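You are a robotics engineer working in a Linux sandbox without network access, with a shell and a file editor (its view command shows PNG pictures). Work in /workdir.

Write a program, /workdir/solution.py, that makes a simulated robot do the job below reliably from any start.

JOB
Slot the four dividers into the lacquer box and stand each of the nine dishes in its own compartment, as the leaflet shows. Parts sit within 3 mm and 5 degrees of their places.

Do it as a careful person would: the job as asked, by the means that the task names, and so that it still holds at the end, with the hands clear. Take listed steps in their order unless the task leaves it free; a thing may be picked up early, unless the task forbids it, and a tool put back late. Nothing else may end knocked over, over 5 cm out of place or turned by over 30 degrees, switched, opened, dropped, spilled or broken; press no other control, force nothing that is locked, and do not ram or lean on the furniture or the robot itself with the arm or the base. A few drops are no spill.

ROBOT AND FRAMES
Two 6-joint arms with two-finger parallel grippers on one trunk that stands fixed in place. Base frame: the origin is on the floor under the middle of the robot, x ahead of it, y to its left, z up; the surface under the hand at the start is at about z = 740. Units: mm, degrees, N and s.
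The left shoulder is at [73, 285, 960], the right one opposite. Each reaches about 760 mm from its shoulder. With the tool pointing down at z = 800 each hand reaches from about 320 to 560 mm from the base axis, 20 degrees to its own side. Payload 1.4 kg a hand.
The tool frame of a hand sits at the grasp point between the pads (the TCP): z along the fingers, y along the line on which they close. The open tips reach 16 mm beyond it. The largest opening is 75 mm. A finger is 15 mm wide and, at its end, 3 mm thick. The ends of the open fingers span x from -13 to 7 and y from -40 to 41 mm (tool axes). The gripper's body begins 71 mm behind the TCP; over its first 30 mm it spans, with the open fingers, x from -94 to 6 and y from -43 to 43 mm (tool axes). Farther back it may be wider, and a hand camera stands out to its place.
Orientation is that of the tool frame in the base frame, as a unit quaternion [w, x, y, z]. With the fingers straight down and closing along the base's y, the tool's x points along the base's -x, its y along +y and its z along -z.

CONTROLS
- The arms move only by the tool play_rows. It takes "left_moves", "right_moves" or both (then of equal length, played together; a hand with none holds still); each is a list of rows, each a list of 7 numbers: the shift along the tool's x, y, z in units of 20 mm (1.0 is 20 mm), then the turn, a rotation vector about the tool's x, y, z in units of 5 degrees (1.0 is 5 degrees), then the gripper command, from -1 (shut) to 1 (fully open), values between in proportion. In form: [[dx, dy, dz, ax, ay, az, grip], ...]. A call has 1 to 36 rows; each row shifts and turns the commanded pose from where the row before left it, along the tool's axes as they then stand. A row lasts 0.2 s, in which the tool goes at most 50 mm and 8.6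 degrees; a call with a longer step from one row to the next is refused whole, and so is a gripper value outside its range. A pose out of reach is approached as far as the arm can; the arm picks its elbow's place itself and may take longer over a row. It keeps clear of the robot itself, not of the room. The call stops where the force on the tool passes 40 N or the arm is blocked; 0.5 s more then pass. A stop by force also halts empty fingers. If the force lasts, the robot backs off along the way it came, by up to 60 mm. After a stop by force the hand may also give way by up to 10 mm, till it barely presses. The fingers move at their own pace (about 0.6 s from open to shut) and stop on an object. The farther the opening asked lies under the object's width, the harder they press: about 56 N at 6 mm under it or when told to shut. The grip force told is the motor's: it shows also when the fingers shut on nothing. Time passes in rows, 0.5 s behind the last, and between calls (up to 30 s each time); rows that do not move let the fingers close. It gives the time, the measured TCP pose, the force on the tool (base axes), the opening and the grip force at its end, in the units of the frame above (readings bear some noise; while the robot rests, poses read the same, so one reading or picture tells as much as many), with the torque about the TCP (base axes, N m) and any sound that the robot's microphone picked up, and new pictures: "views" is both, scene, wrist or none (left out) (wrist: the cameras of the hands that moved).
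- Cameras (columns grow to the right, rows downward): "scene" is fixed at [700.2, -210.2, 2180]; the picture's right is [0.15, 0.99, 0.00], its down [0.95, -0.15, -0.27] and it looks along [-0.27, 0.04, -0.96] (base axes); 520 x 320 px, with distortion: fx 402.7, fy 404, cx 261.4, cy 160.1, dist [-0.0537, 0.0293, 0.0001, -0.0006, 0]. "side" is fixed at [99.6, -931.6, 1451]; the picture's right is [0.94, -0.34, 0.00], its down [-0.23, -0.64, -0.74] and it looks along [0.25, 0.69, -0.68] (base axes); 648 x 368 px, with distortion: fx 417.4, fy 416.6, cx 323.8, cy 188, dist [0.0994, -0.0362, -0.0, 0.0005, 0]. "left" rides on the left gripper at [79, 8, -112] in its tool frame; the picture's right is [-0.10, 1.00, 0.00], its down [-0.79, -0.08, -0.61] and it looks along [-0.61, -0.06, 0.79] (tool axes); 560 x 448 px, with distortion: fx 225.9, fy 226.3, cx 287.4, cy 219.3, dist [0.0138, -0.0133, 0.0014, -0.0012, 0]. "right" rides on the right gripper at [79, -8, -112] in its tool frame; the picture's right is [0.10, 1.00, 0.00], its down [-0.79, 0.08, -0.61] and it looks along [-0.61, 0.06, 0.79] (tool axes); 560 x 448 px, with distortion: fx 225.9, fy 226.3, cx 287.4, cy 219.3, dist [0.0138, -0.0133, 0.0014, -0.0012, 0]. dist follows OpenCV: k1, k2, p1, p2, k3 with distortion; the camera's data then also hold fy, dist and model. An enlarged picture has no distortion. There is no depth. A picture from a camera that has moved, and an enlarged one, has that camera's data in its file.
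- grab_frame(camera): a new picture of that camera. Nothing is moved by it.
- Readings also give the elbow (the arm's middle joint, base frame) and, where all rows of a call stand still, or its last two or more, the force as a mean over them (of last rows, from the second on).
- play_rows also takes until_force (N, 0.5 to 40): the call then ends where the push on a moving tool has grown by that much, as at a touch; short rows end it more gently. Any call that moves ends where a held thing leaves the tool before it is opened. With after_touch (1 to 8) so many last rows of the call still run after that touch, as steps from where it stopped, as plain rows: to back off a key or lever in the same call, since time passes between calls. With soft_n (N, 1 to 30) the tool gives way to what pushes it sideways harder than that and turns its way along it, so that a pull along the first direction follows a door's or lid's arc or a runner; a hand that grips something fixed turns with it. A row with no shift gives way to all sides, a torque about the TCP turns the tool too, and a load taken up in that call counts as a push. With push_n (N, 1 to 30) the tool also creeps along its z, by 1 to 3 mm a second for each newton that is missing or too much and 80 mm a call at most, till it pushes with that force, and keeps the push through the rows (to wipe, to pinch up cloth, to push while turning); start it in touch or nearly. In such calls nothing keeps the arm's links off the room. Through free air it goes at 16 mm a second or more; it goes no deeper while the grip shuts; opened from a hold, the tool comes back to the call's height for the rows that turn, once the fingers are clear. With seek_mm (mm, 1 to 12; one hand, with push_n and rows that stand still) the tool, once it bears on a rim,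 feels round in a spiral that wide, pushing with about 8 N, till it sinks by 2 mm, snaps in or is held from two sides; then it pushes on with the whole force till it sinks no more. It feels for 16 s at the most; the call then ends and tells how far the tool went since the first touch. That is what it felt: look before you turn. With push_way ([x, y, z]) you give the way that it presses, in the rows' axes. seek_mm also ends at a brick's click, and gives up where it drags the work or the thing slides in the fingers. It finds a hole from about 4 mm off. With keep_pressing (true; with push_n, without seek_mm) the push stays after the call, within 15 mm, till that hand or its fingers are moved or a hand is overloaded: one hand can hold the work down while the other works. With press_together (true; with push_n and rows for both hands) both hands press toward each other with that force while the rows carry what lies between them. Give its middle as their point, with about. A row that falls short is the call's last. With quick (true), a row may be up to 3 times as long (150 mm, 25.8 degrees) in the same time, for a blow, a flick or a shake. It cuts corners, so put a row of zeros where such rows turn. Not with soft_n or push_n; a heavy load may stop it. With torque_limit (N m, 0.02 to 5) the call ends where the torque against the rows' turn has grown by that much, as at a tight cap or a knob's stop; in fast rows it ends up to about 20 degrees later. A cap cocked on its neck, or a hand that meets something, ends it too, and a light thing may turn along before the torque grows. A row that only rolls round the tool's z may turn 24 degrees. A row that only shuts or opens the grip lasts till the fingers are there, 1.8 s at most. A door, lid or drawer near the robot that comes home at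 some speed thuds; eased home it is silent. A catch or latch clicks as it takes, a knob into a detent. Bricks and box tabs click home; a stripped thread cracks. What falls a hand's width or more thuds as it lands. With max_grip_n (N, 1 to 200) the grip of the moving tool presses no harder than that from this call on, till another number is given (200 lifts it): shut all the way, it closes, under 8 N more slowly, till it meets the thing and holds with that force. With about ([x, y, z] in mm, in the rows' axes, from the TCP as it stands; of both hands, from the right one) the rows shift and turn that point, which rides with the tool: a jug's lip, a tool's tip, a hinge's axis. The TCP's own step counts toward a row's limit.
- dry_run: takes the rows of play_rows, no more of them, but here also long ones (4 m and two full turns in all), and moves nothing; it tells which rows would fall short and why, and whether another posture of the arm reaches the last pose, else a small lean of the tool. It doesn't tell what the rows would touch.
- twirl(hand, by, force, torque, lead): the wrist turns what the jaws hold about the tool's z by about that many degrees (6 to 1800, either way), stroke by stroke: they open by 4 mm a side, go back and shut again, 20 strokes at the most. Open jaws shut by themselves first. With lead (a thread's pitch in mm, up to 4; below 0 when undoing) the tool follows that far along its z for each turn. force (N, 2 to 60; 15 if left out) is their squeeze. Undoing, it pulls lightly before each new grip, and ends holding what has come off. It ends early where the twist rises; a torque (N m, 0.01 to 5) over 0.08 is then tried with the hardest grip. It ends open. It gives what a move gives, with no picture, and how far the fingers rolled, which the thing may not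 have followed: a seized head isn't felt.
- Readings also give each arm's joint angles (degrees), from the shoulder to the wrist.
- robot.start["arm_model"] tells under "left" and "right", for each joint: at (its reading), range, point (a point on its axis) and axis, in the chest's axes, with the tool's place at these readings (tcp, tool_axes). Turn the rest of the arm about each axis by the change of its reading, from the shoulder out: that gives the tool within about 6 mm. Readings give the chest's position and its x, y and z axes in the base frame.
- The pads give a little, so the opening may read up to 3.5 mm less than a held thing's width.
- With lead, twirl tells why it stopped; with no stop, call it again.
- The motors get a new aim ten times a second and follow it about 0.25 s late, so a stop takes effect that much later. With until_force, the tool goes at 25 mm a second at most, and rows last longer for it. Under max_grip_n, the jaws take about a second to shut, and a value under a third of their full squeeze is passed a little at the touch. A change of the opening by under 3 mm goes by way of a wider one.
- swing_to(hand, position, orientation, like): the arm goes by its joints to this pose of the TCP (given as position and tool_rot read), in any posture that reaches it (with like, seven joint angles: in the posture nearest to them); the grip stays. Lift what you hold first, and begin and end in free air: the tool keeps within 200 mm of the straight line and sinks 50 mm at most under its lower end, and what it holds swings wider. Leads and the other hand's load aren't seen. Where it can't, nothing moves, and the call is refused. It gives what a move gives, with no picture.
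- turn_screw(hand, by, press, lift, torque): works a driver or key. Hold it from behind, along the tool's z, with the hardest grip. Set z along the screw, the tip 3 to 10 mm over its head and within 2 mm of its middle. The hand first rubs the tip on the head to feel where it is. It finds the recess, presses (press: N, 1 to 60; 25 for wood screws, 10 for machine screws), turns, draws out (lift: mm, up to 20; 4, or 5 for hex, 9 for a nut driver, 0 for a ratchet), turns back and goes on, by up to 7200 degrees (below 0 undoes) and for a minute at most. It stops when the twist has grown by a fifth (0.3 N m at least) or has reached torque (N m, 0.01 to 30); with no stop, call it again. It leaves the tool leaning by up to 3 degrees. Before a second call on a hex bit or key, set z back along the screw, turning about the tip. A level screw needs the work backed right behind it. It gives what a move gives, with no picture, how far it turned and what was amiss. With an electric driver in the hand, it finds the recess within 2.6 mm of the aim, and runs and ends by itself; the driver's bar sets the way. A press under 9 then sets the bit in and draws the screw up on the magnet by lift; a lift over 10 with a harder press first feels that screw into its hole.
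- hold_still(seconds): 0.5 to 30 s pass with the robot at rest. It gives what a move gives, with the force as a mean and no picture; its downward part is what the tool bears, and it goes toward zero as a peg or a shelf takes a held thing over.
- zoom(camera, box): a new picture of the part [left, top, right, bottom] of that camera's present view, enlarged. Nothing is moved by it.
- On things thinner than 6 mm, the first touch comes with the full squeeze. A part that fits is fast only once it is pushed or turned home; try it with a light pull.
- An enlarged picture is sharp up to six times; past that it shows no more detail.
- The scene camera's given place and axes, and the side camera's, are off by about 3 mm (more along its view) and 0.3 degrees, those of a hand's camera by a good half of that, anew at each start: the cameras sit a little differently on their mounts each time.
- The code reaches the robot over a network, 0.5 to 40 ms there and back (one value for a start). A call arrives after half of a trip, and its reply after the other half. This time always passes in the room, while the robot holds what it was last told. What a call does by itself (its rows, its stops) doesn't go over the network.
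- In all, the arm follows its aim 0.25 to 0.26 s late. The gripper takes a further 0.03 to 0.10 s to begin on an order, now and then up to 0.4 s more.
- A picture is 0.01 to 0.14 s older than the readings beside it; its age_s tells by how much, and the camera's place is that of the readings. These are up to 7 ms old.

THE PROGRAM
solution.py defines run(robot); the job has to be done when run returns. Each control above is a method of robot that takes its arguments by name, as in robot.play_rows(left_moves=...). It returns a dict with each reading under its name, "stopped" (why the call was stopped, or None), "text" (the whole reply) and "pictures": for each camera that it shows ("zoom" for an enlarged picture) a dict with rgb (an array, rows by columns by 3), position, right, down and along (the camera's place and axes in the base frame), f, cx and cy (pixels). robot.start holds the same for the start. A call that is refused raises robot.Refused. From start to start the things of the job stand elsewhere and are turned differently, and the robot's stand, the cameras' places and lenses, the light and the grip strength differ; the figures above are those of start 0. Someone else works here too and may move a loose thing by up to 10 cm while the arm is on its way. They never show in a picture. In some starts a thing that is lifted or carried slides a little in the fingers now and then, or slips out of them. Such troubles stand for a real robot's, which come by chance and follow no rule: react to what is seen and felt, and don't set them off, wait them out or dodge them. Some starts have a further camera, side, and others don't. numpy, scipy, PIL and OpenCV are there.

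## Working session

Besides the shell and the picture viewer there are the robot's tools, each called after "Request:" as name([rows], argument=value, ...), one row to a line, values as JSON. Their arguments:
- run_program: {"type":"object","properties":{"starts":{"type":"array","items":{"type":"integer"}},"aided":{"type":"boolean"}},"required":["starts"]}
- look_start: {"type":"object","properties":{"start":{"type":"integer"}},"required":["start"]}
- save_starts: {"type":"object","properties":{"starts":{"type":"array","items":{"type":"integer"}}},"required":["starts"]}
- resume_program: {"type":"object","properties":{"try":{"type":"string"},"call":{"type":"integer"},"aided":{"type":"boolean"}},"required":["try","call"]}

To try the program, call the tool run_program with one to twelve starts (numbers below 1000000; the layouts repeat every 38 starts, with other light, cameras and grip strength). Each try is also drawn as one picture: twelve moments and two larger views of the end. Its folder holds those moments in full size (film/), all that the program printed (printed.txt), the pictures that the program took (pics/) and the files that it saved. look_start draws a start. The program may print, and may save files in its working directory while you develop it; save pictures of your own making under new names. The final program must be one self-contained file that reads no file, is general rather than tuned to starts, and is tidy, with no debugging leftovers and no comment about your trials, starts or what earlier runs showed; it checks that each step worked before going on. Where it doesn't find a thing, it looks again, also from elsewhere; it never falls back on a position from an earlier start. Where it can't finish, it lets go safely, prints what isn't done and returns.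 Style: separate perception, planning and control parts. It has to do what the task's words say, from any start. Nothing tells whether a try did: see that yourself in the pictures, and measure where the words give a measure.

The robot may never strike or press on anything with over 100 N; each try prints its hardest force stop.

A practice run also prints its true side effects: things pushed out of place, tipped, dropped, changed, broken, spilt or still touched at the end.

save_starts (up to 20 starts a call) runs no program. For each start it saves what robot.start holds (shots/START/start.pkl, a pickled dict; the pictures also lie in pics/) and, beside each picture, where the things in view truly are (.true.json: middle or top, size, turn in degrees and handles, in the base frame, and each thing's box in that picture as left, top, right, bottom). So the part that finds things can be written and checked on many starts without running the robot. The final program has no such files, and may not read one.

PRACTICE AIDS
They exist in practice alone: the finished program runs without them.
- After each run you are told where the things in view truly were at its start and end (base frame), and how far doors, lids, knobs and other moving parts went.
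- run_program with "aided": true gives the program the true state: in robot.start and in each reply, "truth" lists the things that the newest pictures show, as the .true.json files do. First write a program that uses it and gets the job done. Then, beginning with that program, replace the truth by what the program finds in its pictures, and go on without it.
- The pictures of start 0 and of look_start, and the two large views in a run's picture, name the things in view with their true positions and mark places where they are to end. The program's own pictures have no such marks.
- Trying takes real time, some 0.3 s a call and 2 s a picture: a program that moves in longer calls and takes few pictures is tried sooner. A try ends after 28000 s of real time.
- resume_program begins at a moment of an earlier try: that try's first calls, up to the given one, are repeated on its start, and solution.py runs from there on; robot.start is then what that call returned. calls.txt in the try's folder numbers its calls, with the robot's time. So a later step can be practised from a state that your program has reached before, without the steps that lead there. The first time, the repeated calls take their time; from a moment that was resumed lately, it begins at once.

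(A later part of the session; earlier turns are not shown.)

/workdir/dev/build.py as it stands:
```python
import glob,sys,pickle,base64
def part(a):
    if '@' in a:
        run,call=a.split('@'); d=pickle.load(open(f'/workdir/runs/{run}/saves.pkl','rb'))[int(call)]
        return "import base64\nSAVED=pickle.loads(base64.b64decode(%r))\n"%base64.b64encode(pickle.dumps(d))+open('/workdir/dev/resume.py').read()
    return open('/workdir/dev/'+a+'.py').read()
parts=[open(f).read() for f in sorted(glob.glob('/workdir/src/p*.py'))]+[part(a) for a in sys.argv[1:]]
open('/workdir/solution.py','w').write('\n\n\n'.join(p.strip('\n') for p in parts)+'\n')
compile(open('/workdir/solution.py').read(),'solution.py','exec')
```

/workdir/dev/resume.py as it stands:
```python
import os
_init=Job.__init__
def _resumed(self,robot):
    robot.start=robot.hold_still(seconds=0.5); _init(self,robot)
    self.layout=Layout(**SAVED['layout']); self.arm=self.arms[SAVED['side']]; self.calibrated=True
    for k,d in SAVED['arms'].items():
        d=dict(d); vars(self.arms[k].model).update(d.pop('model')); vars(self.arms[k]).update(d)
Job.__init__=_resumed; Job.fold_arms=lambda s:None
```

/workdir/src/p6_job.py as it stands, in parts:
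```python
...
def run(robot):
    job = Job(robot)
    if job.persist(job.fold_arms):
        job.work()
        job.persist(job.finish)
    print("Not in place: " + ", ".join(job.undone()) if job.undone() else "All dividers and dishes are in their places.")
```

```bash
cd /workdir/dev; cat > t62.py <<'E'
import glob,re,collections,sys
for r in sorted(sum((glob.glob('/workdir/runs/'+a+'*') for a in sys.argv[1:]),[])):
    pl=[];bar=False;out=[]
    for l in open(r+'/printed.txt'):
        if l.startswith('FETCH_BAR'): pl=[];bar=True;kind=l.split()[1][0]+l.split()[2]
        if l.startswith('FETCH_DISH'): bar=False
        m=re.match(r' PLAN (spin \d+ )?(\w+) lean (-?\d+) cost (\S+).*at \[ *(\S+)',l)
        if m and bar: pl.append((float(m[4]),int(m[3]),m[2][0],m[5]))
        if l.startswith('DELIVER_BAR'): bar=False; out.append('%s %s %s %s '%(kind,*min(pl)[1:]))
        if l.startswith(' INSERTED') and pl: out[-1]+='+' if 'True' in l else 'X'
    out=[o for o in out if 'X' in o]
    if out: print(r[14:],out)
E
python3 t62.py 02[2-8] 034
```

```text
022_start44 ['bc123 10 l -69. XXX', 'bc195 5 l -69. XXX']
022_start60 ['pc63 40 l -69. X+', 'bc140 20 l -69. XXX', 'bc211 20 l -69. XXX', 'bc290 25 l -69. XXX', 'bc377 25 l -69. XXX']
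023_start65 ['pc94 -5 l -55. X+']
024_start39 ['bc129 5 l -69. X+']
024_start43 ['bc115 15 l -69. X+']
024_start56 ['bc155 0 l -69. X+']
025_start42 ['pc64 -5 l -55. X+', 'bc159 -10 l -69. X+']
028_start48 ['bc162 5 l -69. X+']
028_start54 ['bc149 5 l -69. X+']
028_start58 ['pc95 -5 l -55. X+']
028_start59 ['pc87 -5 l -55. X+']
028_start67 ['pc93 -5 l -55. X+']
028_start72 ['pc88 10 l -55. X+', 'bc159 10 l -69. X+']
034_start49 ['bc126 5 l -69. X+', 'bc171 5 l -69. X+']
034_start51 ['bc148 5 l -69. X+']
034_start68 ['pc63 0 l -55. X+']
```

```bash
cd /workdir/dev; python3 build.py trace
```

```text
(no output)
```

Request:
run_program(starts=[114,115,116,117,118,119,120,121,122,123,124,125])

```text
start 114: the program ran to its end; ended at 737 s after 418 calls; force stops 0; side effects: none; picture: runs/035_start114/film.png
truly, at the start (base frame, mm): lacquer box middle [368.0, -85.0, 755.0], turned -87.0 degrees; plain divider middle [405.0, 218.0, 755.0], turned 3.0 degrees; black divider middle [402.0, 267.0, 755.0], turned 3.0 degrees; plain divider middle [410.0, 118.0, 755.0], turned 3.0 degrees; black divider middle [407.0, 168.0, 755.0], turned 3.0 degrees; black bean dish middle [461.0, -459.0, 764.0], turned 179.0 degrees; egg roll dish middle [547.0, -387.0, 764.0], turned 151.0 degrees; kelp roll dish middle [230.0, -384.0, 762.0], turned 112.0 degrees; fish cake dish middle [550.0, -141.0, 760.0], turned -166.0 degrees; prawn dish middle [315.0, -293.0, 764.0], turned 58.0 degrees; chestnut dish middle [320.0, -578.0, 760.0], turned -109.0 degrees; lotus root dish middle [334.0, -401.0, 764.0], turned 23.0 degrees; salmon roe dish middle [536.0, -471.0, 764.0], turned 57.0 degrees; carrot dish middle [429.0, -387.0, 764.0], turned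 -113.0 degrees; serving tray middle [415.0, -375.0, 746.0], turned -90.0 degrees; divider tray middle [406.0, 193.0, 746.0], turned -87.0 degrees
truly, at the end (base frame, mm): lacquer box middle [368.0, -85.0, 755.0], turned -87.0 degrees; plain divider middle [407.0, -83.0, 758.0], turned -87.0 degrees; black divider middle [370.0, -125.0, 758.0], turned 3.0 degrees; plain divider middle [329.0, -87.0, 758.0], turned -87.0 degrees; black divider middle [366.0, -46.0, 758.0], turned 3.0 degrees; black bean dish middle [445.0, -2.0, 767.0], turned -60.0 degrees; egg roll dish middle [447.0, -82.0, 767.0], turned -151.0 degrees; kelp roll dish middle [450.0, -159.0, 767.0], turned 113.0 degrees; fish cake dish middle [363.0, -8.0, 767.0], turned -116.0 degrees; prawn dish middle [369.0, -85.0, 767.0], turned 118.0 degrees; chestnut dish middle [372.0, -165.0, 767.0], turned -11.0 degrees; lotus root dish middle [286.0, -10.0, 767.0], turned 98.0 degrees; salmon roe dish middle [289.0, -89.0, 767.0], turned 130.0 degrees; carrot dish middle [294.0, -168.0, 767.0], turned -42.0 degrees; divider tray middle [406.0, 193.0, 746.0], turned -87.0 degrees

start 115: the program ran to its end; ended at 763 s after 398 calls; force stops 0; side effects: none; picture: runs/035_start115/film.png
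truly, at the start (base frame, mm): lacquer box middle [370.0, -55.0, 755.0], turned -91.0 degrees; plain divider middle [397.0, 266.0, 755.0], turned 0.0 degrees; black divider middle [398.0, 316.0, 755.0], turned 0.0 degrees; plain divider middle [397.0, 166.0, 755.0], turned 0.0 degrees; black divider middle [397.0, 216.0, 755.0], turned 0.0 degrees; black bean dish middle [415.0, -407.0, 764.0], turned -90.0 degrees; egg roll dish middle [230.0, -235.0, 762.0], turned 172.0 degrees; kelp roll dish middle [457.0, -228.0, 764.0], turned 99.0 degrees; fish cake dish middle [563.0, -546.0, 760.0], turned 111.0 degrees; prawn dish middle [555.0, -117.0, 760.0], turned -99.0 degrees; chestnut dish middle [545.0, -296.0, 764.0], turned -169.0 degrees; lotus root dish middle [323.0, -346.0, 764.0], turned 138.0 degrees; salmon roe dish middle [712.0, -446.0, 760.0], turned 60.0 degrees; carrot dish middle [436.0, -330.0, 764.0], turned -45.0 degrees; serving tray middle [415.0, -325.0, 746.0], turned -90.0 degrees; divider tray middle [397.0, 241.0, 746.0], turned -90.0 degrees
truly, at the end (base frame, mm): lacquer box middle [370.0, -55.0, 755.0], turned -91.0 degrees; plain divider middle [330.0, -55.0, 758.0], turned -91.0 degrees; black divider middle [369.0, -95.0, 758.0], turned -1.0 degrees; plain divider middle [409.0, -56.0, 758.0], turned -91.0 degrees; black divider middle [370.0, -15.0, 758.0], turned -1.0 degrees; black bean dish middle [449.0, 24.0, 767.0], turned -51.0 degrees; egg roll dish middle [448.0, -57.0, 767.0], turned -160.0 degrees; kelp roll dish middle [448.0, -135.0, 767.0], turned -172.0 degrees; fish cake dish middle [372.0, 24.0, 767.0], turned 180.0 degrees; prawn dish middle [370.0, -55.0, 767.0], turned -71.0 degrees; chestnut dish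 middle [369.0, -134.0, 767.0], turned -130.0 degrees; lotus root dish middle [293.0, 26.0, 767.0], turned -170.0 degrees; salmon roe dish middle [289.0, -54.0, 767.0], turned 111.0 degrees; carrot dish middle [290.0, -133.0, 767.0], turned 5.0 degrees; divider tray middle [397.0, 241.0, 746.0], turned -90.0 degrees

start 116: the program ran to its end; ended at 853 s after 457 calls; force stops 0; side effects: none; picture: runs/035_start116/film.png
truly, at the start (base frame, mm): lacquer box middle [490.0, 6.0, 755.0], turned -5.0 degrees; plain divider middle [465.0, 310.0, 755.0], turned 0.0 degrees; black divider middle [465.0, 360.0, 755.0], turned 0.0 degrees; plain divider middle [465.0, 210.0, 755.0], turned 0.0 degrees; black divider middle [465.0, 260.0, 755.0], turned 0.0 degrees; black bean dish middle [465.0, -357.0, 764.0], turned -90.0 degrees; egg roll dish middle [459.0, -482.0, 760.0], turned 154.0 degrees; kelp roll dish middle [626.0, -489.0, 760.0], turned 87.0 degrees; fish cake dish middle [564.0, -281.0, 764.0], turned 65.0 degrees; prawn dish middle [344.0, -209.0, 764.0], turned 100.0 degrees; chestnut dish middle [730.0, -267.0, 760.0], turned -130.0 degrees; lotus root dish middle [686.0, -372.0, 760.0], turned 40.0 degrees; salmon roe dish middle [455.0, -178.0, 764.0], turned -27.0 degrees; carrot dish middle [539.0, -178.0, 764.0], turned 86.0 degrees; serving tray middle [465.0, -275.0, 746.0], turned -90.0 degrees; divider tray middle [465.0, 285.0, 746.0], turned -90.0 degrees
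truly, at the end (base frame, mm): lacquer box middle [490.0, 6.0, 755.0], turned -5.0 degrees; plain divider middle [530.0, 2.0, 758.0], turned -95.0 degrees; black divider middle [494.0, 46.0, 758.0], turned -5.0 degrees; plain divider middle [451.0, 10.0, 758.0], turned -95.0 degrees; black divider middle [486.0, -33.0, 758.0], turned -5.0 degrees; black bean dish middle [576.0, 77.0, 767.0], turned -42.0 degrees; egg roll dish middle [569.0, 1.0, 767.0], turned -125.0 degrees; kelp roll dish middle [562.0, -80.0, 767.0], turned 148.0 degrees; fish cake dish middle [498.0, 85.0, 767.0], turned 105.0 degrees; prawn dish middle [491.0, 6.0, 767.0], turned 160.0 degrees; chestnut dish middle [483.0, -74.0, 767.0], turned -101.0 degrees; lotus root dish middle [418.0, 92.0, 767.0], turned 2.0 degrees; salmon roe dish middle [411.0, 13.0, 767.0], turned 14.0 degrees; carrot dish middle [404.0, -65.0, 767.0], turned 126.0 degrees; divider tray middle [465.0, 285.0, 746.0], turned -90.0 degrees

start 117: the program ran to its end; ended at 889 s after 481 calls; force stops 0; side effects: none; picture: runs/035_start117/film.png
truly, at the start (base frame, mm): lacquer box middle [415.0, 1.0, 755.0], turned -87.0 degrees; plain divider middle [465.0, 310.0, 755.0], turned 0.0 degrees; black divider middle [465.0, 360.0, 755.0], turned 0.0 degrees; plain divider middle [465.0, 210.0, 755.0], turned 0.0 degrees; black divider middle [465.0, 260.0, 755.0], turned 0.0 degrees; black bean dish middle [563.0, -436.0, 760.0], turned 100.0 degrees; egg roll dish middle [732.0, -266.0, 760.0], turned -129.0 degrees; kelp roll dish middle [348.0, -274.0, 764.0], turned -16.0 degrees; fish cake dish middle [553.0, -290.0, 764.0], turned -40.0 degrees; prawn dish middle [348.0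, -192.0, 764.0], turned 58.0 degrees; chestnut dish middle [476.0, -448.0, 760.0], turned 53.0 degrees; lotus root dish middle [463.0, -248.0, 764.0], turned -166.0 degrees; salmon roe dish middle [595.0, -40.0, 760.0], turned 117.0 degrees; carrot dish middle [363.0, -480.0, 760.0], turned 106.0 degrees; serving tray middle [448.0, -274.0, 746.0], turned -90.0 degrees; divider tray middle [465.0, 285.0, 746.0], turned -90.0 degrees
truly, at the end (base frame, mm): lacquer box middle [415.0, 1.0, 755.0], turned -87.0 degrees; plain divider middle [375.0, -1.0, 758.0], turned -87.0 degrees; black divider middle [417.0, -38.0, 758.0], turned 3.0 degrees; plain divider middle [454.0, 4.0, 758.0], turned -87.0 degrees; black divider middle [412.0, 40.0, 758.0], turned 3.0 degrees; black bean dish middle [488.0, 85.0, 767.0], turned 169.0 degrees; egg roll dish middle [493.0, 4.0, 767.0], turned -78.0 degrees; kelp roll dish middle [498.0, -73.0, 767.0], turned -36.0 degrees; fish cake dish middle [410.0, 82.0, 767.0], turned 10.0 degrees; prawn dish middle [415.0, 1.0, 767.0], turned 92.0 degrees; chestnut dish middle [419.0, -78.0, 767.0], turned 124.0 degrees; lotus root dish middle [331.0, 75.0, 767.0], turned -125.0 degrees; salmon roe dish middle [337.0, -2.0, 767.0], turned 136.0 degrees; carrot dish middle [341.0, -82.0, 767.0], turned -174.0 degrees; divider tray middle [465.0, 285.0, 746.0], turned -90.0 degrees

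start 118: the program ran to its end; ended at 706 s after 393 calls; force stops 0; side effects: none; picture: runs/035_start118/film.png
truly, at the start (base frame, mm): lacquer box middle [315.0, -43.0, 755.0], turned -95.0 degrees; plain divider middle [365.0, 260.0, 755.0], turned 0.0 degrees; black divider middle [365.0, 310.0, 755.0], turned 0.0 degrees; plain divider middle [365.0, 160.0, 755.0], turned 0.0 degrees; black divider middle [365.0, 210.0, 755.0], turned 0.0 degrees; black bean dish middle [365.0, -407.0, 764.0], turned -90.0 degrees; egg roll dish middle [483.0, -358.0, 764.0], turned 23.0 degrees; kelp roll dish middle [229.0, -547.0, 760.0], turned 80.0 degrees; fish cake dish middle [354.0, -339.0, 764.0], turned 6.0 degrees; prawn dish middle [265.0, -243.0, 764.0], turned 58.0 degrees; chestnut dish middle [544.0, -540.0, 760.0], turned 93.0 degrees; lotus root dish middle [265.0, -407.0, 764.0], turned 132.0 degrees; salmon roe dish middle [399.0, -239.0, 764.0], turned 35.0 degrees; carrot dish middle [432.0, -545.0, 760.0], turned -23.0 degrees; divider tray middle [365.0, 235.0, 746.0], turned -90.0 degrees; serving tray middle [365.0, -325.0, 746.0], turned -90.0 degrees
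truly, at the end (base frame, mm): lacquer box middle [315.0, -42.0, 755.0], turned -95.0 degrees; plain divider middle [355.0, -46.0, 758.0], turned -95.0 degrees; black divider middle [312.0, -82.0, 758.0], turned -6.0 degrees; plain divider middle [276.0, -39.0, 758.0], turned -95.0 degrees; black divider middle [319.0, -3.0, 758.0], turned -6.0 degrees; black bean dish middle [402.0, 28.0, 767.0], turned -1.0 degrees; egg roll dish middle [394.0, -51.0, 767.0], turned 82.0 degrees; kelp roll dish middle [387.0, -130.0, 767.0], turned -161.0 degrees; fish cake dish middle [323.0, 35.0, 767.0], turned 112.0 degrees; prawn dish middle [316.0, -42.0, 767.0], turned 50.0 degrees; chestnut dish middle [309.0, -121.0, 767.0], turned 163.0 degrees; lotus root dish middle [244.0, 43.0, 767.0], turned -99.0 degrees; salmon roe dish middle [235.0, -36.0, 767.0], turned 176.0 degrees; carrot dish middle [229.0, -116.0, 767.0], turned 7.0 degrees; divider tray middle [365.0, 235.0, 746.0], turned -90.0 degrees; serving tray middle [365.0, -325.0, 746.0], turned -90.0 degrees

start 119: the program ran to its end; ended at 846 s after 480 calls; force stops 0; side effects: none; picture: runs/035_start119/film.png
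truly, at the start (base frame, mm): lacquer box middle [388.0, -90.0, 755.0], turned -88.0 degrees; plain divider middle [405.0, 219.0, 755.0], turned 3.0 degrees; black divider middle [402.0, 269.0, 755.0], turned 3.0 degrees; plain divider middle [411.0, 119.0, 755.0], turned 3.0 degrees; black divider middle [408.0, 169.0, 755.0], turned 3.0 degrees; black bean dish middle [414.0, -574.0, 760.0], turned 74.0 degrees; egg roll dish middle [494.0, -367.0, 764.0], turned -148.0 degrees; kelp roll dish middle [315.0, -375.0, 764.0], turned -16.0 degrees; fish cake dish middle [515.0, -457.0, 764.0], turned 21.0 degrees; prawn dish middle [379.0, -290.0, 764.0], turned 0.0 degrees; chestnut dish middle [578.0, -567.0, 760.0], turned 74.0 degrees; lotus root dish middle [315.0, -457.0, 764.0], turned 132.0 degrees; salmon roe dish middle [405.0, -450.0, 764.0], turned 145.0 degrees; carrot dish middle [660.0, -463.0, 760.0], turned 20.0 degrees; serving tray middle [415.0, -375.0, 746.0], turned -90.0 degrees; divider tray middle [407.0, 194.0, 746.0], turned -87.0 degrees
truly, at the end (base frame, mm): lacquer box middle [387.0, -90.0, 755.0], turned -88.0 degrees; plain divider middle [427.0, -89.0, 758.0], turned -88.0 degrees; black divider middle [386.0, -51.0, 758.0], turned 2.0 degrees; plain divider middle [348.0, -92.0, 758.0], turned -88.0 degrees; black divider middle [389.0, -130.0, 758.0], turned 2.0 degrees; black bean dish middle [464.0, -8.0, 767.0], turned 133.0 degrees; egg roll dish middle [466.0, -86.0, 767.0], turned 94.0 degrees; kelp roll dish middle [469.0, -166.0, 767.0], turned 25.0 degrees; fish cake dish middle [385.0, -12.0, 767.0], turned 102.0 degrees; prawn dish middle [387.0, -91.0, 767.0], turned 58.0 degrees; chestnut dish middle [391.0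, -170.0, 767.0], turned 154.0 degrees; lotus root dish middle [307.0, -15.0, 767.0], turned -147.0 degrees; salmon roe dish middle [309.0, -94.0, 767.0], turned -135.0 degrees; carrot dish middle [311.0, -174.0, 767.0], turned -2.0 degrees; divider tray middle [406.0, 195.0, 746.0], turned -87.0 degrees

start 120: the program ran to its end; ended at 1607 s after 844 calls; force stops 0; side effects: none; picture: runs/035_start120/film.png
truly, at the start (base frame, mm): lacquer box middle [415.0, -40.0, 755.0], turned -94.0 degrees; plain divider middle [465.0, 268.0, 755.0], turned 2.0 degrees; black divider middle [463.0, 318.0, 755.0], turned 2.0 degrees; plain divider middle [469.0, 168.0, 755.0], turned 2.0 degrees; black divider middle [467.0, 218.0, 755.0], turned 2.0 degrees; black bean dish middle [370.0, -228.0, 764.0], turned -57.0 degrees; egg roll dish middle [522.0, -230.0, 764.0], turned 175.0 degrees; kelp roll dish middle [466.0, -554.0, 760.0], turned -168.0 degrees; fish cake dish middle [390.0, -520.0, 760.0], turned -80.0 degrees; prawn dish middle [562.0, -348.0, 764.0], turned 174.0 degrees; chestnut dish middle [448.0, -333.0, 764.0], turned -20.0 degrees; lotus root dish middle [661.0, -533.0, 760.0], turned 26.0 degrees; salmon roe dish middle [366.0, -332.0, 764.0], turned 49.0 degrees; carrot dish middle [779.0, -320.0, 760.0], turned -56.0 degrees; divider tray middle [466.0, 243.0, 746.0], turned -88.0 degrees; serving tray middle [465.0, -325.0, 746.0], turned -90.0 degrees
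truly, at the end (base frame, mm): lacquer box middle [415.0, -40.0, 755.0], turned -94.0 degrees; plain divider middle [454.0, -43.0, 758.0], turned -94.0 degrees; black divider middle [412.0, -79.0, 758.0], turned -5.0 degrees; plain divider middle [376.0, -37.0, 758.0], turned -95.0 degrees; black divider middle [418.0, -1.0, 758.0], turned -4.0 degrees; black bean dish middle [500.0, 34.0, 767.0], turned -27.0 degrees; egg roll dish middle [494.0, -48.0, 767.0], turned -155.0 degrees; kelp roll dish middle [488.0, -125.0, 767.0], turned -99.0 degrees; fish cake dish middle [421.0, 38.0, 767.0], turned -10.0 degrees; prawn dish middle [415.0, -39.0, 767.0], turned 163.0 degrees; chestnut dish middle [408.0, -118.0, 767.0], turned 28.0 degrees; lotus root dish middle [343.0, 45.0, 767.0], turned 85.0 degrees; salmon roe dish middle [336.0, -34.0, 767.0], turned 99.0 degrees; carrot dish middle [781.0, -321.0, 760.0], turned -55.0 degrees; divider tray middle [466.0, 243.0, 746.0], turned -88.0 degrees

start 121: the program ran to its end; ended at 787 s after 423 calls; force stops 0; side effects: none; picture: runs/035_start121/film.png
truly, at the start (base frame, mm): lacquer box middle [416.0, 3.0, 755.0], turned -88.0 degrees; plain divider middle [454.0, 321.0, 755.0], turned 0.0 degrees; black divider middle [454.0, 371.0, 755.0], turned 0.0 degrees; plain divider middle [455.0, 221.0, 755.0], turned 0.0 degrees; black divider middle [454.0, 271.0, 755.0], turned 0.0 degrees; black bean dish middle [452.0, -322.0, 764.0], turned 3.0 degrees; egg roll dish middle [787.0, -362.0, 760.0], turned -42.0 degrees; kelp roll dish middle [391.0, -210.0, 764.0], turned 16.0 degrees; fish cake dish middle [551.0, -350.0, 764.0], turned 88.0 degrees; prawn dish middle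 [593.0, -108.0, 760.0], turned -22.0 degrees; chestnut dish middle [565.0, -275.0, 764.0], turned 95.0 degrees; lotus root dish middle [374.0, -306.0, 764.0], turned -126.0 degrees; salmon roe dish middle [460.0, -473.0, 760.0], turned 70.0 degrees; carrot dish middle [329.0, -463.0, 760.0], turned 112.0 degrees; serving tray middle [465.0, -275.0, 746.0], turned -90.0 degrees; divider tray middle [454.0, 296.0, 746.0], turned -90.0 degrees
truly, at the end (base frame, mm): lacquer box middle [416.0, 3.0, 755.0], turned -88.0 degrees; plain divider middle [456.0, 4.0, 758.0], turned -88.0 degrees; black divider middle [415.0, 42.0, 758.0], turned 2.0 degrees; plain divider middle [377.0, 2.0, 758.0], turned -88.0 degrees; black divider middle [417.0, -36.0, 758.0], turned 2.0 degrees; black bean dish middle [492.0, 85.0, 767.0], turned 53.0 degrees; egg roll dish middle [497.0, 6.0, 767.0], turned 29.0 degrees; kelp roll dish middle [497.0, -74.0, 767.0], turned 47.0 degrees; fish cake dish middle [415.0, 82.0, 767.0], turned 147.0 degrees; prawn dish middle [416.0, 3.0, 767.0], turned 7.0 degrees; chestnut dish middle [420.0, -77.0, 767.0], turned 145.0 degrees; lotus root dish middle [335.0, 79.0, 767.0], turned -76.0 degrees; salmon roe dish middle [338.0, 1.0, 767.0], turned 150.0 degrees; carrot dish middle [340.0, -79.0, 767.0], turned -170.0 degrees; divider tray middle [454.0, 296.0, 746.0], turned -90.0 degrees

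start 122: the program ran to its end; ended at 695 s after 385 calls; force stops 0; side effects: none; picture: runs/035_start122/film.png
truly, at the start (base frame, mm): lacquer box middle [424.0, -6.0, 755.0], turned -90.0 degrees; plain divider middle [453.0, 314.0, 755.0], turned -4.0 degrees; black divider middle [456.0, 364.0, 755.0], turned -4.0 degrees; plain divider middle [446.0, 214.0, 755.0], turned -4.0 degrees; black divider middle [449.0, 264.0, 755.0], turned -4.0 degrees; black bean dish middle [419.0, -364.0, 764.0], turned -180.0 degrees; egg roll dish middle [501.0, -181.0, 764.0], turned -84.0 degrees; kelp roll dish middle [365.0, -275.0, 764.0], turned -16.0 degrees; fish cake dish middle [654.0, -435.0, 760.0], turned 8.0 degrees; prawn dish middle [365.0, -193.0, 764.0], turned 58.0 degrees; chestnut dish middle [553.0, -323.0, 764.0], turned 95.0 degrees; lotus root dish middle [456.0, -487.0, 760.0], turned -90.0 degrees; salmon roe dish middle [476.0, -258.0, 764.0], turned -34.0 degrees; carrot dish middle [280.0, -355.0, 762.0], turned -150.0 degrees; serving tray middle [465.0, -275.0, 746.0], turned -90.0 degrees; divider tray middle [451.0, 289.0, 746.0], turned -94.0 degrees
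truly, at the end (base frame, mm): lacquer box middle [424.0, -5.0, 755.0], turned -90.0 degrees; plain divider middle [463.0, -6.0, 758.0], turned -90.0 degrees; black divider middle [424.0, 34.0, 758.0], turned 0.0 degrees; plain divider middle [384.0, -5.0, 758.0], turned -90.0 degrees; black divider middle [423.0, -45.0, 758.0], turned 0.0 degrees; black bean dish middle [504.0, 73.0, 767.0], turned -130.0 degrees; egg roll dish middle [503.0, -5.0, 767.0], turned -66.0 degrees; kelp roll dish middle [503.0, -85.0, 767.0], turned 23.0 degrees; fish cake dish middle [424.0, 73.0, 767.0], turned 69.0 degrees; prawn dish middle [424.0, -5.0, 767.0], turned 78.0 degrees; chestnut dish middle [424.0, -84.0, 767.0], turned 145.0 degrees; lotus root dish middle [346.0, 73.0, 767.0], turned -20.0 degrees; salmon roe dish middle [345.0, -6.0, 767.0], turned 6.0 degrees; carrot dish middle [344.0, -85.0, 767.0], turned -60.0 degrees; divider tray middle [451.0, 289.0, 746.0], turned -94.0 degrees

start 123: the program ran to its end; ended at 776 s after 414 calls; force stops 0; side effects: none; picture: runs/035_start123/film.png
truly, at the start (base frame, mm): lacquer box middle [420.0, -95.0, 755.0], turned -90.0 degrees; plain divider middle [468.0, 215.0, 755.0], turned -3.0 degrees; black divider middle [471.0, 264.0, 755.0], turned -3.0 degrees; plain divider middle [463.0, 115.0, 755.0], turned -3.0 degrees; black divider middle [466.0, 165.0, 755.0], turned -3.0 degrees; black bean dish middle [384.0, -456.0, 764.0], turned -151.0 degrees; egg roll dish middle [554.0, -432.0, 764.0], turned -46.0 degrees; kelp roll dish middle [755.0, -364.0, 760.0], turned 178.0 degrees; fish cake dish middle [432.0, -586.0, 760.0], turned 39.0 degrees; prawn dish middle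 [339.0, -366.0, 764.0], turned -129.0 degrees; chestnut dish middle [445.0, -378.0, 764.0], turned 74.0 degrees; lotus root dish middle [572.0, -551.0, 760.0], turned 117.0 degrees; salmon roe dish middle [340.0, -286.0, 764.0], turned -106.0 degrees; carrot dish middle [602.0, -203.0, 760.0], turned 9.0 degrees; serving tray middle [465.0, -375.0, 746.0], turned -90.0 degrees; divider tray middle [467.0, 190.0, 746.0], turned -93.0 degrees
truly, at the end (base frame, mm): lacquer box middle [420.0, -95.0, 755.0], turned -90.0 degrees; plain divider middle [459.0, -95.0, 758.0], turned -90.0 degrees; black divider middle [420.0, -134.0, 758.0], turned 0.0 degrees; plain divider middle [380.0, -95.0, 758.0], turned -90.0 degrees; black divider middle [420.0, -55.0, 758.0], turned 0.0 degrees; black bean dish middle [498.0, -16.0, 767.0], turned -71.0 degrees; egg roll dish middle [499.0, -94.0, 767.0], turned 13.0 degrees; kelp roll dish middle [500.0, -174.0, 767.0], turned -139.0 degrees; fish cake dish middle [420.0, -17.0, 767.0], turned 129.0 degrees; prawn dish middle [420.0, -95.0, 767.0], turned -50.0 degrees; chestnut dish middle [419.0, -174.0, 767.0], turned 59.0 degrees; lotus root dish middle [342.0, -17.0, 767.0], turned -163.0 degrees; salmon roe dish middle [341.0, -95.0, 767.0], turned -56.0 degrees; carrot dish middle [342.0, -174.0, 767.0], turned 131.0 degrees

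start 124: the program ran to its end; ended at 706 s after 378 calls; force stops 0; side effects: none; picture: runs/035_start124/film.png
truly, at the start (base frame, mm): lacquer box middle [457.0, -40.0, 755.0], turned -93.0 degrees; plain divider middle [518.0, 261.0, 755.0], turned -1.0 degrees; black divider middle [518.0, 311.0, 755.0], turned -1.0 degrees; plain divider middle [516.0, 161.0, 755.0], turned -1.0 degrees; black divider middle [517.0, 211.0, 755.0], turned -1.0 degrees; black bean dish middle [522.0, -500.0, 760.0], turned -112.0 degrees; egg roll dish middle [634.0, -138.0, 760.0], turned -161.0 degrees; kelp roll dish middle [754.0, -332.0, 760.0], turned 54.0 degrees; fish cake dish middle [689.0, -459.0, 762.0], turned -127.0 degrees; prawn dish middle [436.0, -541.0, 760.0], turned 147.0 degrees; chestnut dish middle [608.0, -321.0, 764.0], turned 95.0 degrees; lotus root dish middle [381.0, -294.0, 764.0], turned 25.0 degrees; salmon roe dish middle [464.0, -233.0, 764.0], turned -111.0 degrees; carrot dish middle [478.0, -324.0, 764.0], turned 77.0 degrees; serving tray middle [508.0, -320.0, 746.0], turned -90.0 degrees; divider tray middle [517.0, 236.0, 746.0], turned -91.0 degrees
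truly, at the end (base frame, mm): lacquer box middle [457.0, -40.0, 755.0], turned -93.0 degrees; plain divider middle [497.0, -42.0, 758.0], turned -93.0 degrees; black divider middle [459.0, -1.0, 758.0], turned -3.0 degrees; plain divider middle [418.0, -38.0, 758.0], turned -93.0 degrees; black divider middle [455.0, -79.0, 758.0], turned -3.0 degrees; black bean dish middle [541.0, 34.0, 767.0], turned -42.0 degrees; egg roll dish middle [536.0, -44.0, 767.0], turned -141.0 degrees; kelp roll dish middle [534.0, -123.0, 767.0], turned 83.0 degrees; fish cake dish middle [461.0, 40.0, 767.0], turned -77.0 degrees; prawn dish middle [458.0, -41.0, 767.0], turned -132.0 degrees; chestnut dish middle [455.0, -119.0, 767.0], turned 134.0 degrees; lotus root dish middle [384.0, 42.0, 767.0], turned 66.0 degrees; salmon roe dish middle [379.0, -37.0, 767.0], turned -71.0 degrees; carrot dish middle [375.0, -115.0, 767.0], turned 126.0 degrees

start 125: the program ran to its end; ended at 641 s after 347 calls; force stops 0; side effects: none; picture: runs/035_start125/film.png
truly, at the start (base frame, mm): lacquer box middle [376.0, -29.0, 755.0], turned -90.0 degrees; plain divider middle [415.0, 260.0, 755.0], turned 0.0 degrees; black divider middle [415.0, 310.0, 755.0], turned 0.0 degrees; plain divider middle [415.0, 160.0, 755.0], turned 0.0 degrees; black divider middle [415.0, 210.0, 755.0], turned 0.0 degrees; black bean dish middle [544.0, -415.0, 764.0], turned 134.0 degrees; egg roll dish middle [479.0, -238.0, 764.0], turned -11.0 degrees; kelp roll dish middle [508.0, -532.0, 760.0], turned 2.0 degrees; fish cake dish middle [622.0, -304.0, 760.0], turned -152.0 degrees; prawn dish middle [427.0, -414.0, 764.0], turned 139.0 degrees; chestnut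 dish middle [315.0, -228.0, 764.0], turned -134.0 degrees; lotus root dish middle [304.0, -422.0, 764.0], turned -102.0 degrees; salmon roe dish middle [550.0, -13.0, 760.0], turned -155.0 degrees; carrot dish middle [415.0, -325.0, 764.0], turned -154.0 degrees; serving tray middle [415.0, -325.0, 746.0], turned -90.0 degrees; divider tray middle [415.0, 235.0, 746.0], turned -90.0 degrees
truly, at the end (base frame, mm): lacquer box middle [376.0, -29.0, 755.0], turned -90.0 degrees; plain divider middle [415.0, -29.0, 758.0], turned -90.0 degrees; black divider middle [375.0, 10.0, 758.0], turned 0.0 degrees; plain divider middle [336.0, -29.0, 758.0], turned -90.0 degrees; black divider middle [375.0, -69.0, 758.0], turned 0.0 degrees; black bean dish middle [456.0, 49.0, 767.0], turned -167.0 degrees; egg roll dish middle [454.0, -30.0, 767.0], turned 27.0 degrees; kelp roll dish middle [455.0, -109.0, 767.0], turned 83.0 degrees; fish cake dish middle [375.0, 48.0, 767.0], turned -143.0 degrees; prawn dish middle [376.0, -29.0, 767.0], turned -152.0 degrees; chestnut dish middle [376.0, -108.0, 767.0], turned -96.0 degrees; lotus root dish middle [297.0, 48.0, 767.0], turned -21.0 degrees; salmon roe dish middle [297.0, -29.0, 767.0], turned -137.0 degrees; carrot dish middle [297.0, -109.0, 767.0], turned -104.0 degrees; divider tray middle [415.0, 235.0, 746.0], turned -90.0 degrees
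```

```bash
cd /workdir/dev; python3 ov.py 035 | sed 's/PLAI[0-9]* + PLAI[0-9]* + BLAC[0-9]* + BLAC[0-9]* +/++++/; s/All dividers and dishes are in their places/OK/' | sed -E 's/[A-Z]{3,4}[0-9]+ =([01]\.[0-9]) /\1 /g' | cut -c1-900
```

```text
035_start114 PLAI65 - + PLAI105 + BLAC134 + BLAC161 + BLAC190 <c194 nosee black bean dish> 1.9 0.4 KELP258 =3.3 1.5 1.9 0.4 0.7 0.5 0.5 1.0 OK.
035_start115 ++++ BLAC179 =3.1 1.0 0.9 0.8 0.8 0.1 0.4 0.9 SALM332 =394.3 1.3 0.3 OK.
035_start116 ++++ BLAC178 =2.3 0.9 EGG219 =2.8 1.4 0.3 0.4 0.5 CHES315 =224.8 0.9 LOTU350 =2.1 1.4 0.4 0.3 OK.
035_start117 ++++ BLAC197 =3.1 BLAC216 =4.4 0.7 EGG262 =2.1 1.7 0.6 FISH333 =2.0 1.2 0.4 0.6 0.6 1.1 0.6 OK.
035_start118 ++++ 0.8 0.7 1.1 FISH240 <c242 nosee fish cake dish> 0.7 0.6 0.5 1.0 1.8 CARR360 =2.0 OK.
035_start119 PLAI64 + PLAI93 + BLAC124 - <c160 left arm was stopped: row 8 (row 8: arm would meet robot's body> + BLAC195 - + BLAC240 <c249 right row 10 SLIP [ 413. -578. 830.] 12.2> 0.9 EGG292 =3.1 EGG310 =3.0 1.4 0.8 0.9 0.7 0.7 1.3 0.3 1.7 OK.
035_start120 ++++ 1.4 1.6 0.9 0.4 PRAW259 <c261 nosee prawn dish> 0.4 0.6 LOTU324 =2.3 0.6 0.9 CARR383 CARR386 <c411 fingers missed carrot dish> CARR438 CARR440 <c466 fingers missed carrot dish> CARR493 CARR495 CARR497 <c511 nosee carrot dish> CARR538 CARR540 CARR542 <c565 fingers missed carrot dish> CARR592 CARR594 <c617 fingers missed carrot dish> CARR644 <c663 right arm cannot reach there> CARR690 CARR692 CARR694 CARR696 <c721 fingers missed carrot dish> CARR748 CARR750 CARR752 <c765 nosee carrot dish> CARR792 CARR794 <c803 nosee carrot dish> CARR830 <c840 nosee carrot dish> Not in place: carrot dish
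035_start121 ++++ BLAC185 =4.2 0.2 EGG229 =426.5 1.5 0.3 1.2 0.1 0.8 0.7 0.9 0.6 OK.
035_start122 ++++ 0.9 EGG206 =2.0 1.1 1.1 1.0 0.6 1.2 1.0 0.5 0.7 OK.
035_start123 PLAI64 + PLAI90 - + BLAC133 + BLAC163 + 0.5 0.4 KELP234 KELP237 =279.0 1.3 0.6 0.5 1.5 1.3 0.5 CARR365 =2.1 0.9 OK.
035_start124 ++++ 1.3 1.1 KELP218 =136.3 1.3 0.6 1.5 1.4 1.7 0.8 0.7 OK.
035_start125 ++++ 1.9 0.6 0.9 1.5 0.9 0.5 1.6 0.2 0.7 OK.
```

```bash
cd /workdir; ls; ls runs | tail -15; wc -l src/*.py; grep -n "FETCH_DISH carrot" runs/035_start120/printed.txt; grep -n "CAL" runs/035_start120/printed.txt | tail -5
```

```text
dev
pics
runs
shots
solution.py
src
start0
034_start75
034_start83
034_start88
035_start114
035_start115
035_start116
035_start117
035_start118
035_start119
035_start120
035_start121
035_start122
035_start123
035_start124
035_start125
   163 src/p0_base.py
   162 src/p1_edges.py
   156 src/p2_shapes.py
   270 src/p3_survey.py
   408 src/p4_plan.py
   204 src/p5_arm.py
   543 src/p6_job.py
  1906 total
443:FETCH_DISH carrot c383
447:FETCH_DISH carrot c386
480:FETCH_DISH carrot c438
484:FETCH_DISH carrot c440
518:FETCH_DISH carrot c493
522:FETCH_DISH carrot c495
526:FETCH_DISH carrot c497
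556:FETCH_DISH carrot c538
560:FETCH_DISH carrot c540
564:FETCH_DISH carrot c542
611:FETCH_DISH carrot c592
615:FETCH_DISH carrot c594
646:FETCH_DISH carrot c644
673:FETCH_DISH carrot c690
677:FETCH_DISH carrot c692
681:FETCH_DISH carrot c694
685:FETCH_DISH carrot c696
718:FETCH_DISH carrot c748
722:FETCH_DISH carrot c750
726:FETCH_DISH carrot c752
755:FETCH_DISH carrot c792
759:FETCH_DISH carrot c794
784:FETCH_DISH carrot c830
20:CAL right 8 [ -0.01  -0.24   0.21  -3.42  -0.17  -1.8  -14.19   2.98  -2.11  -1.04   0.27  -0.51  -0.08   0.28   0.03]
21:CAL left 8 [ 0.51  0.02  0.86  2.76 -0.55  1.66 13.21  7.44 -3.36  0.05 -0.35  0.48  0.14  0.11 -0.02]
```

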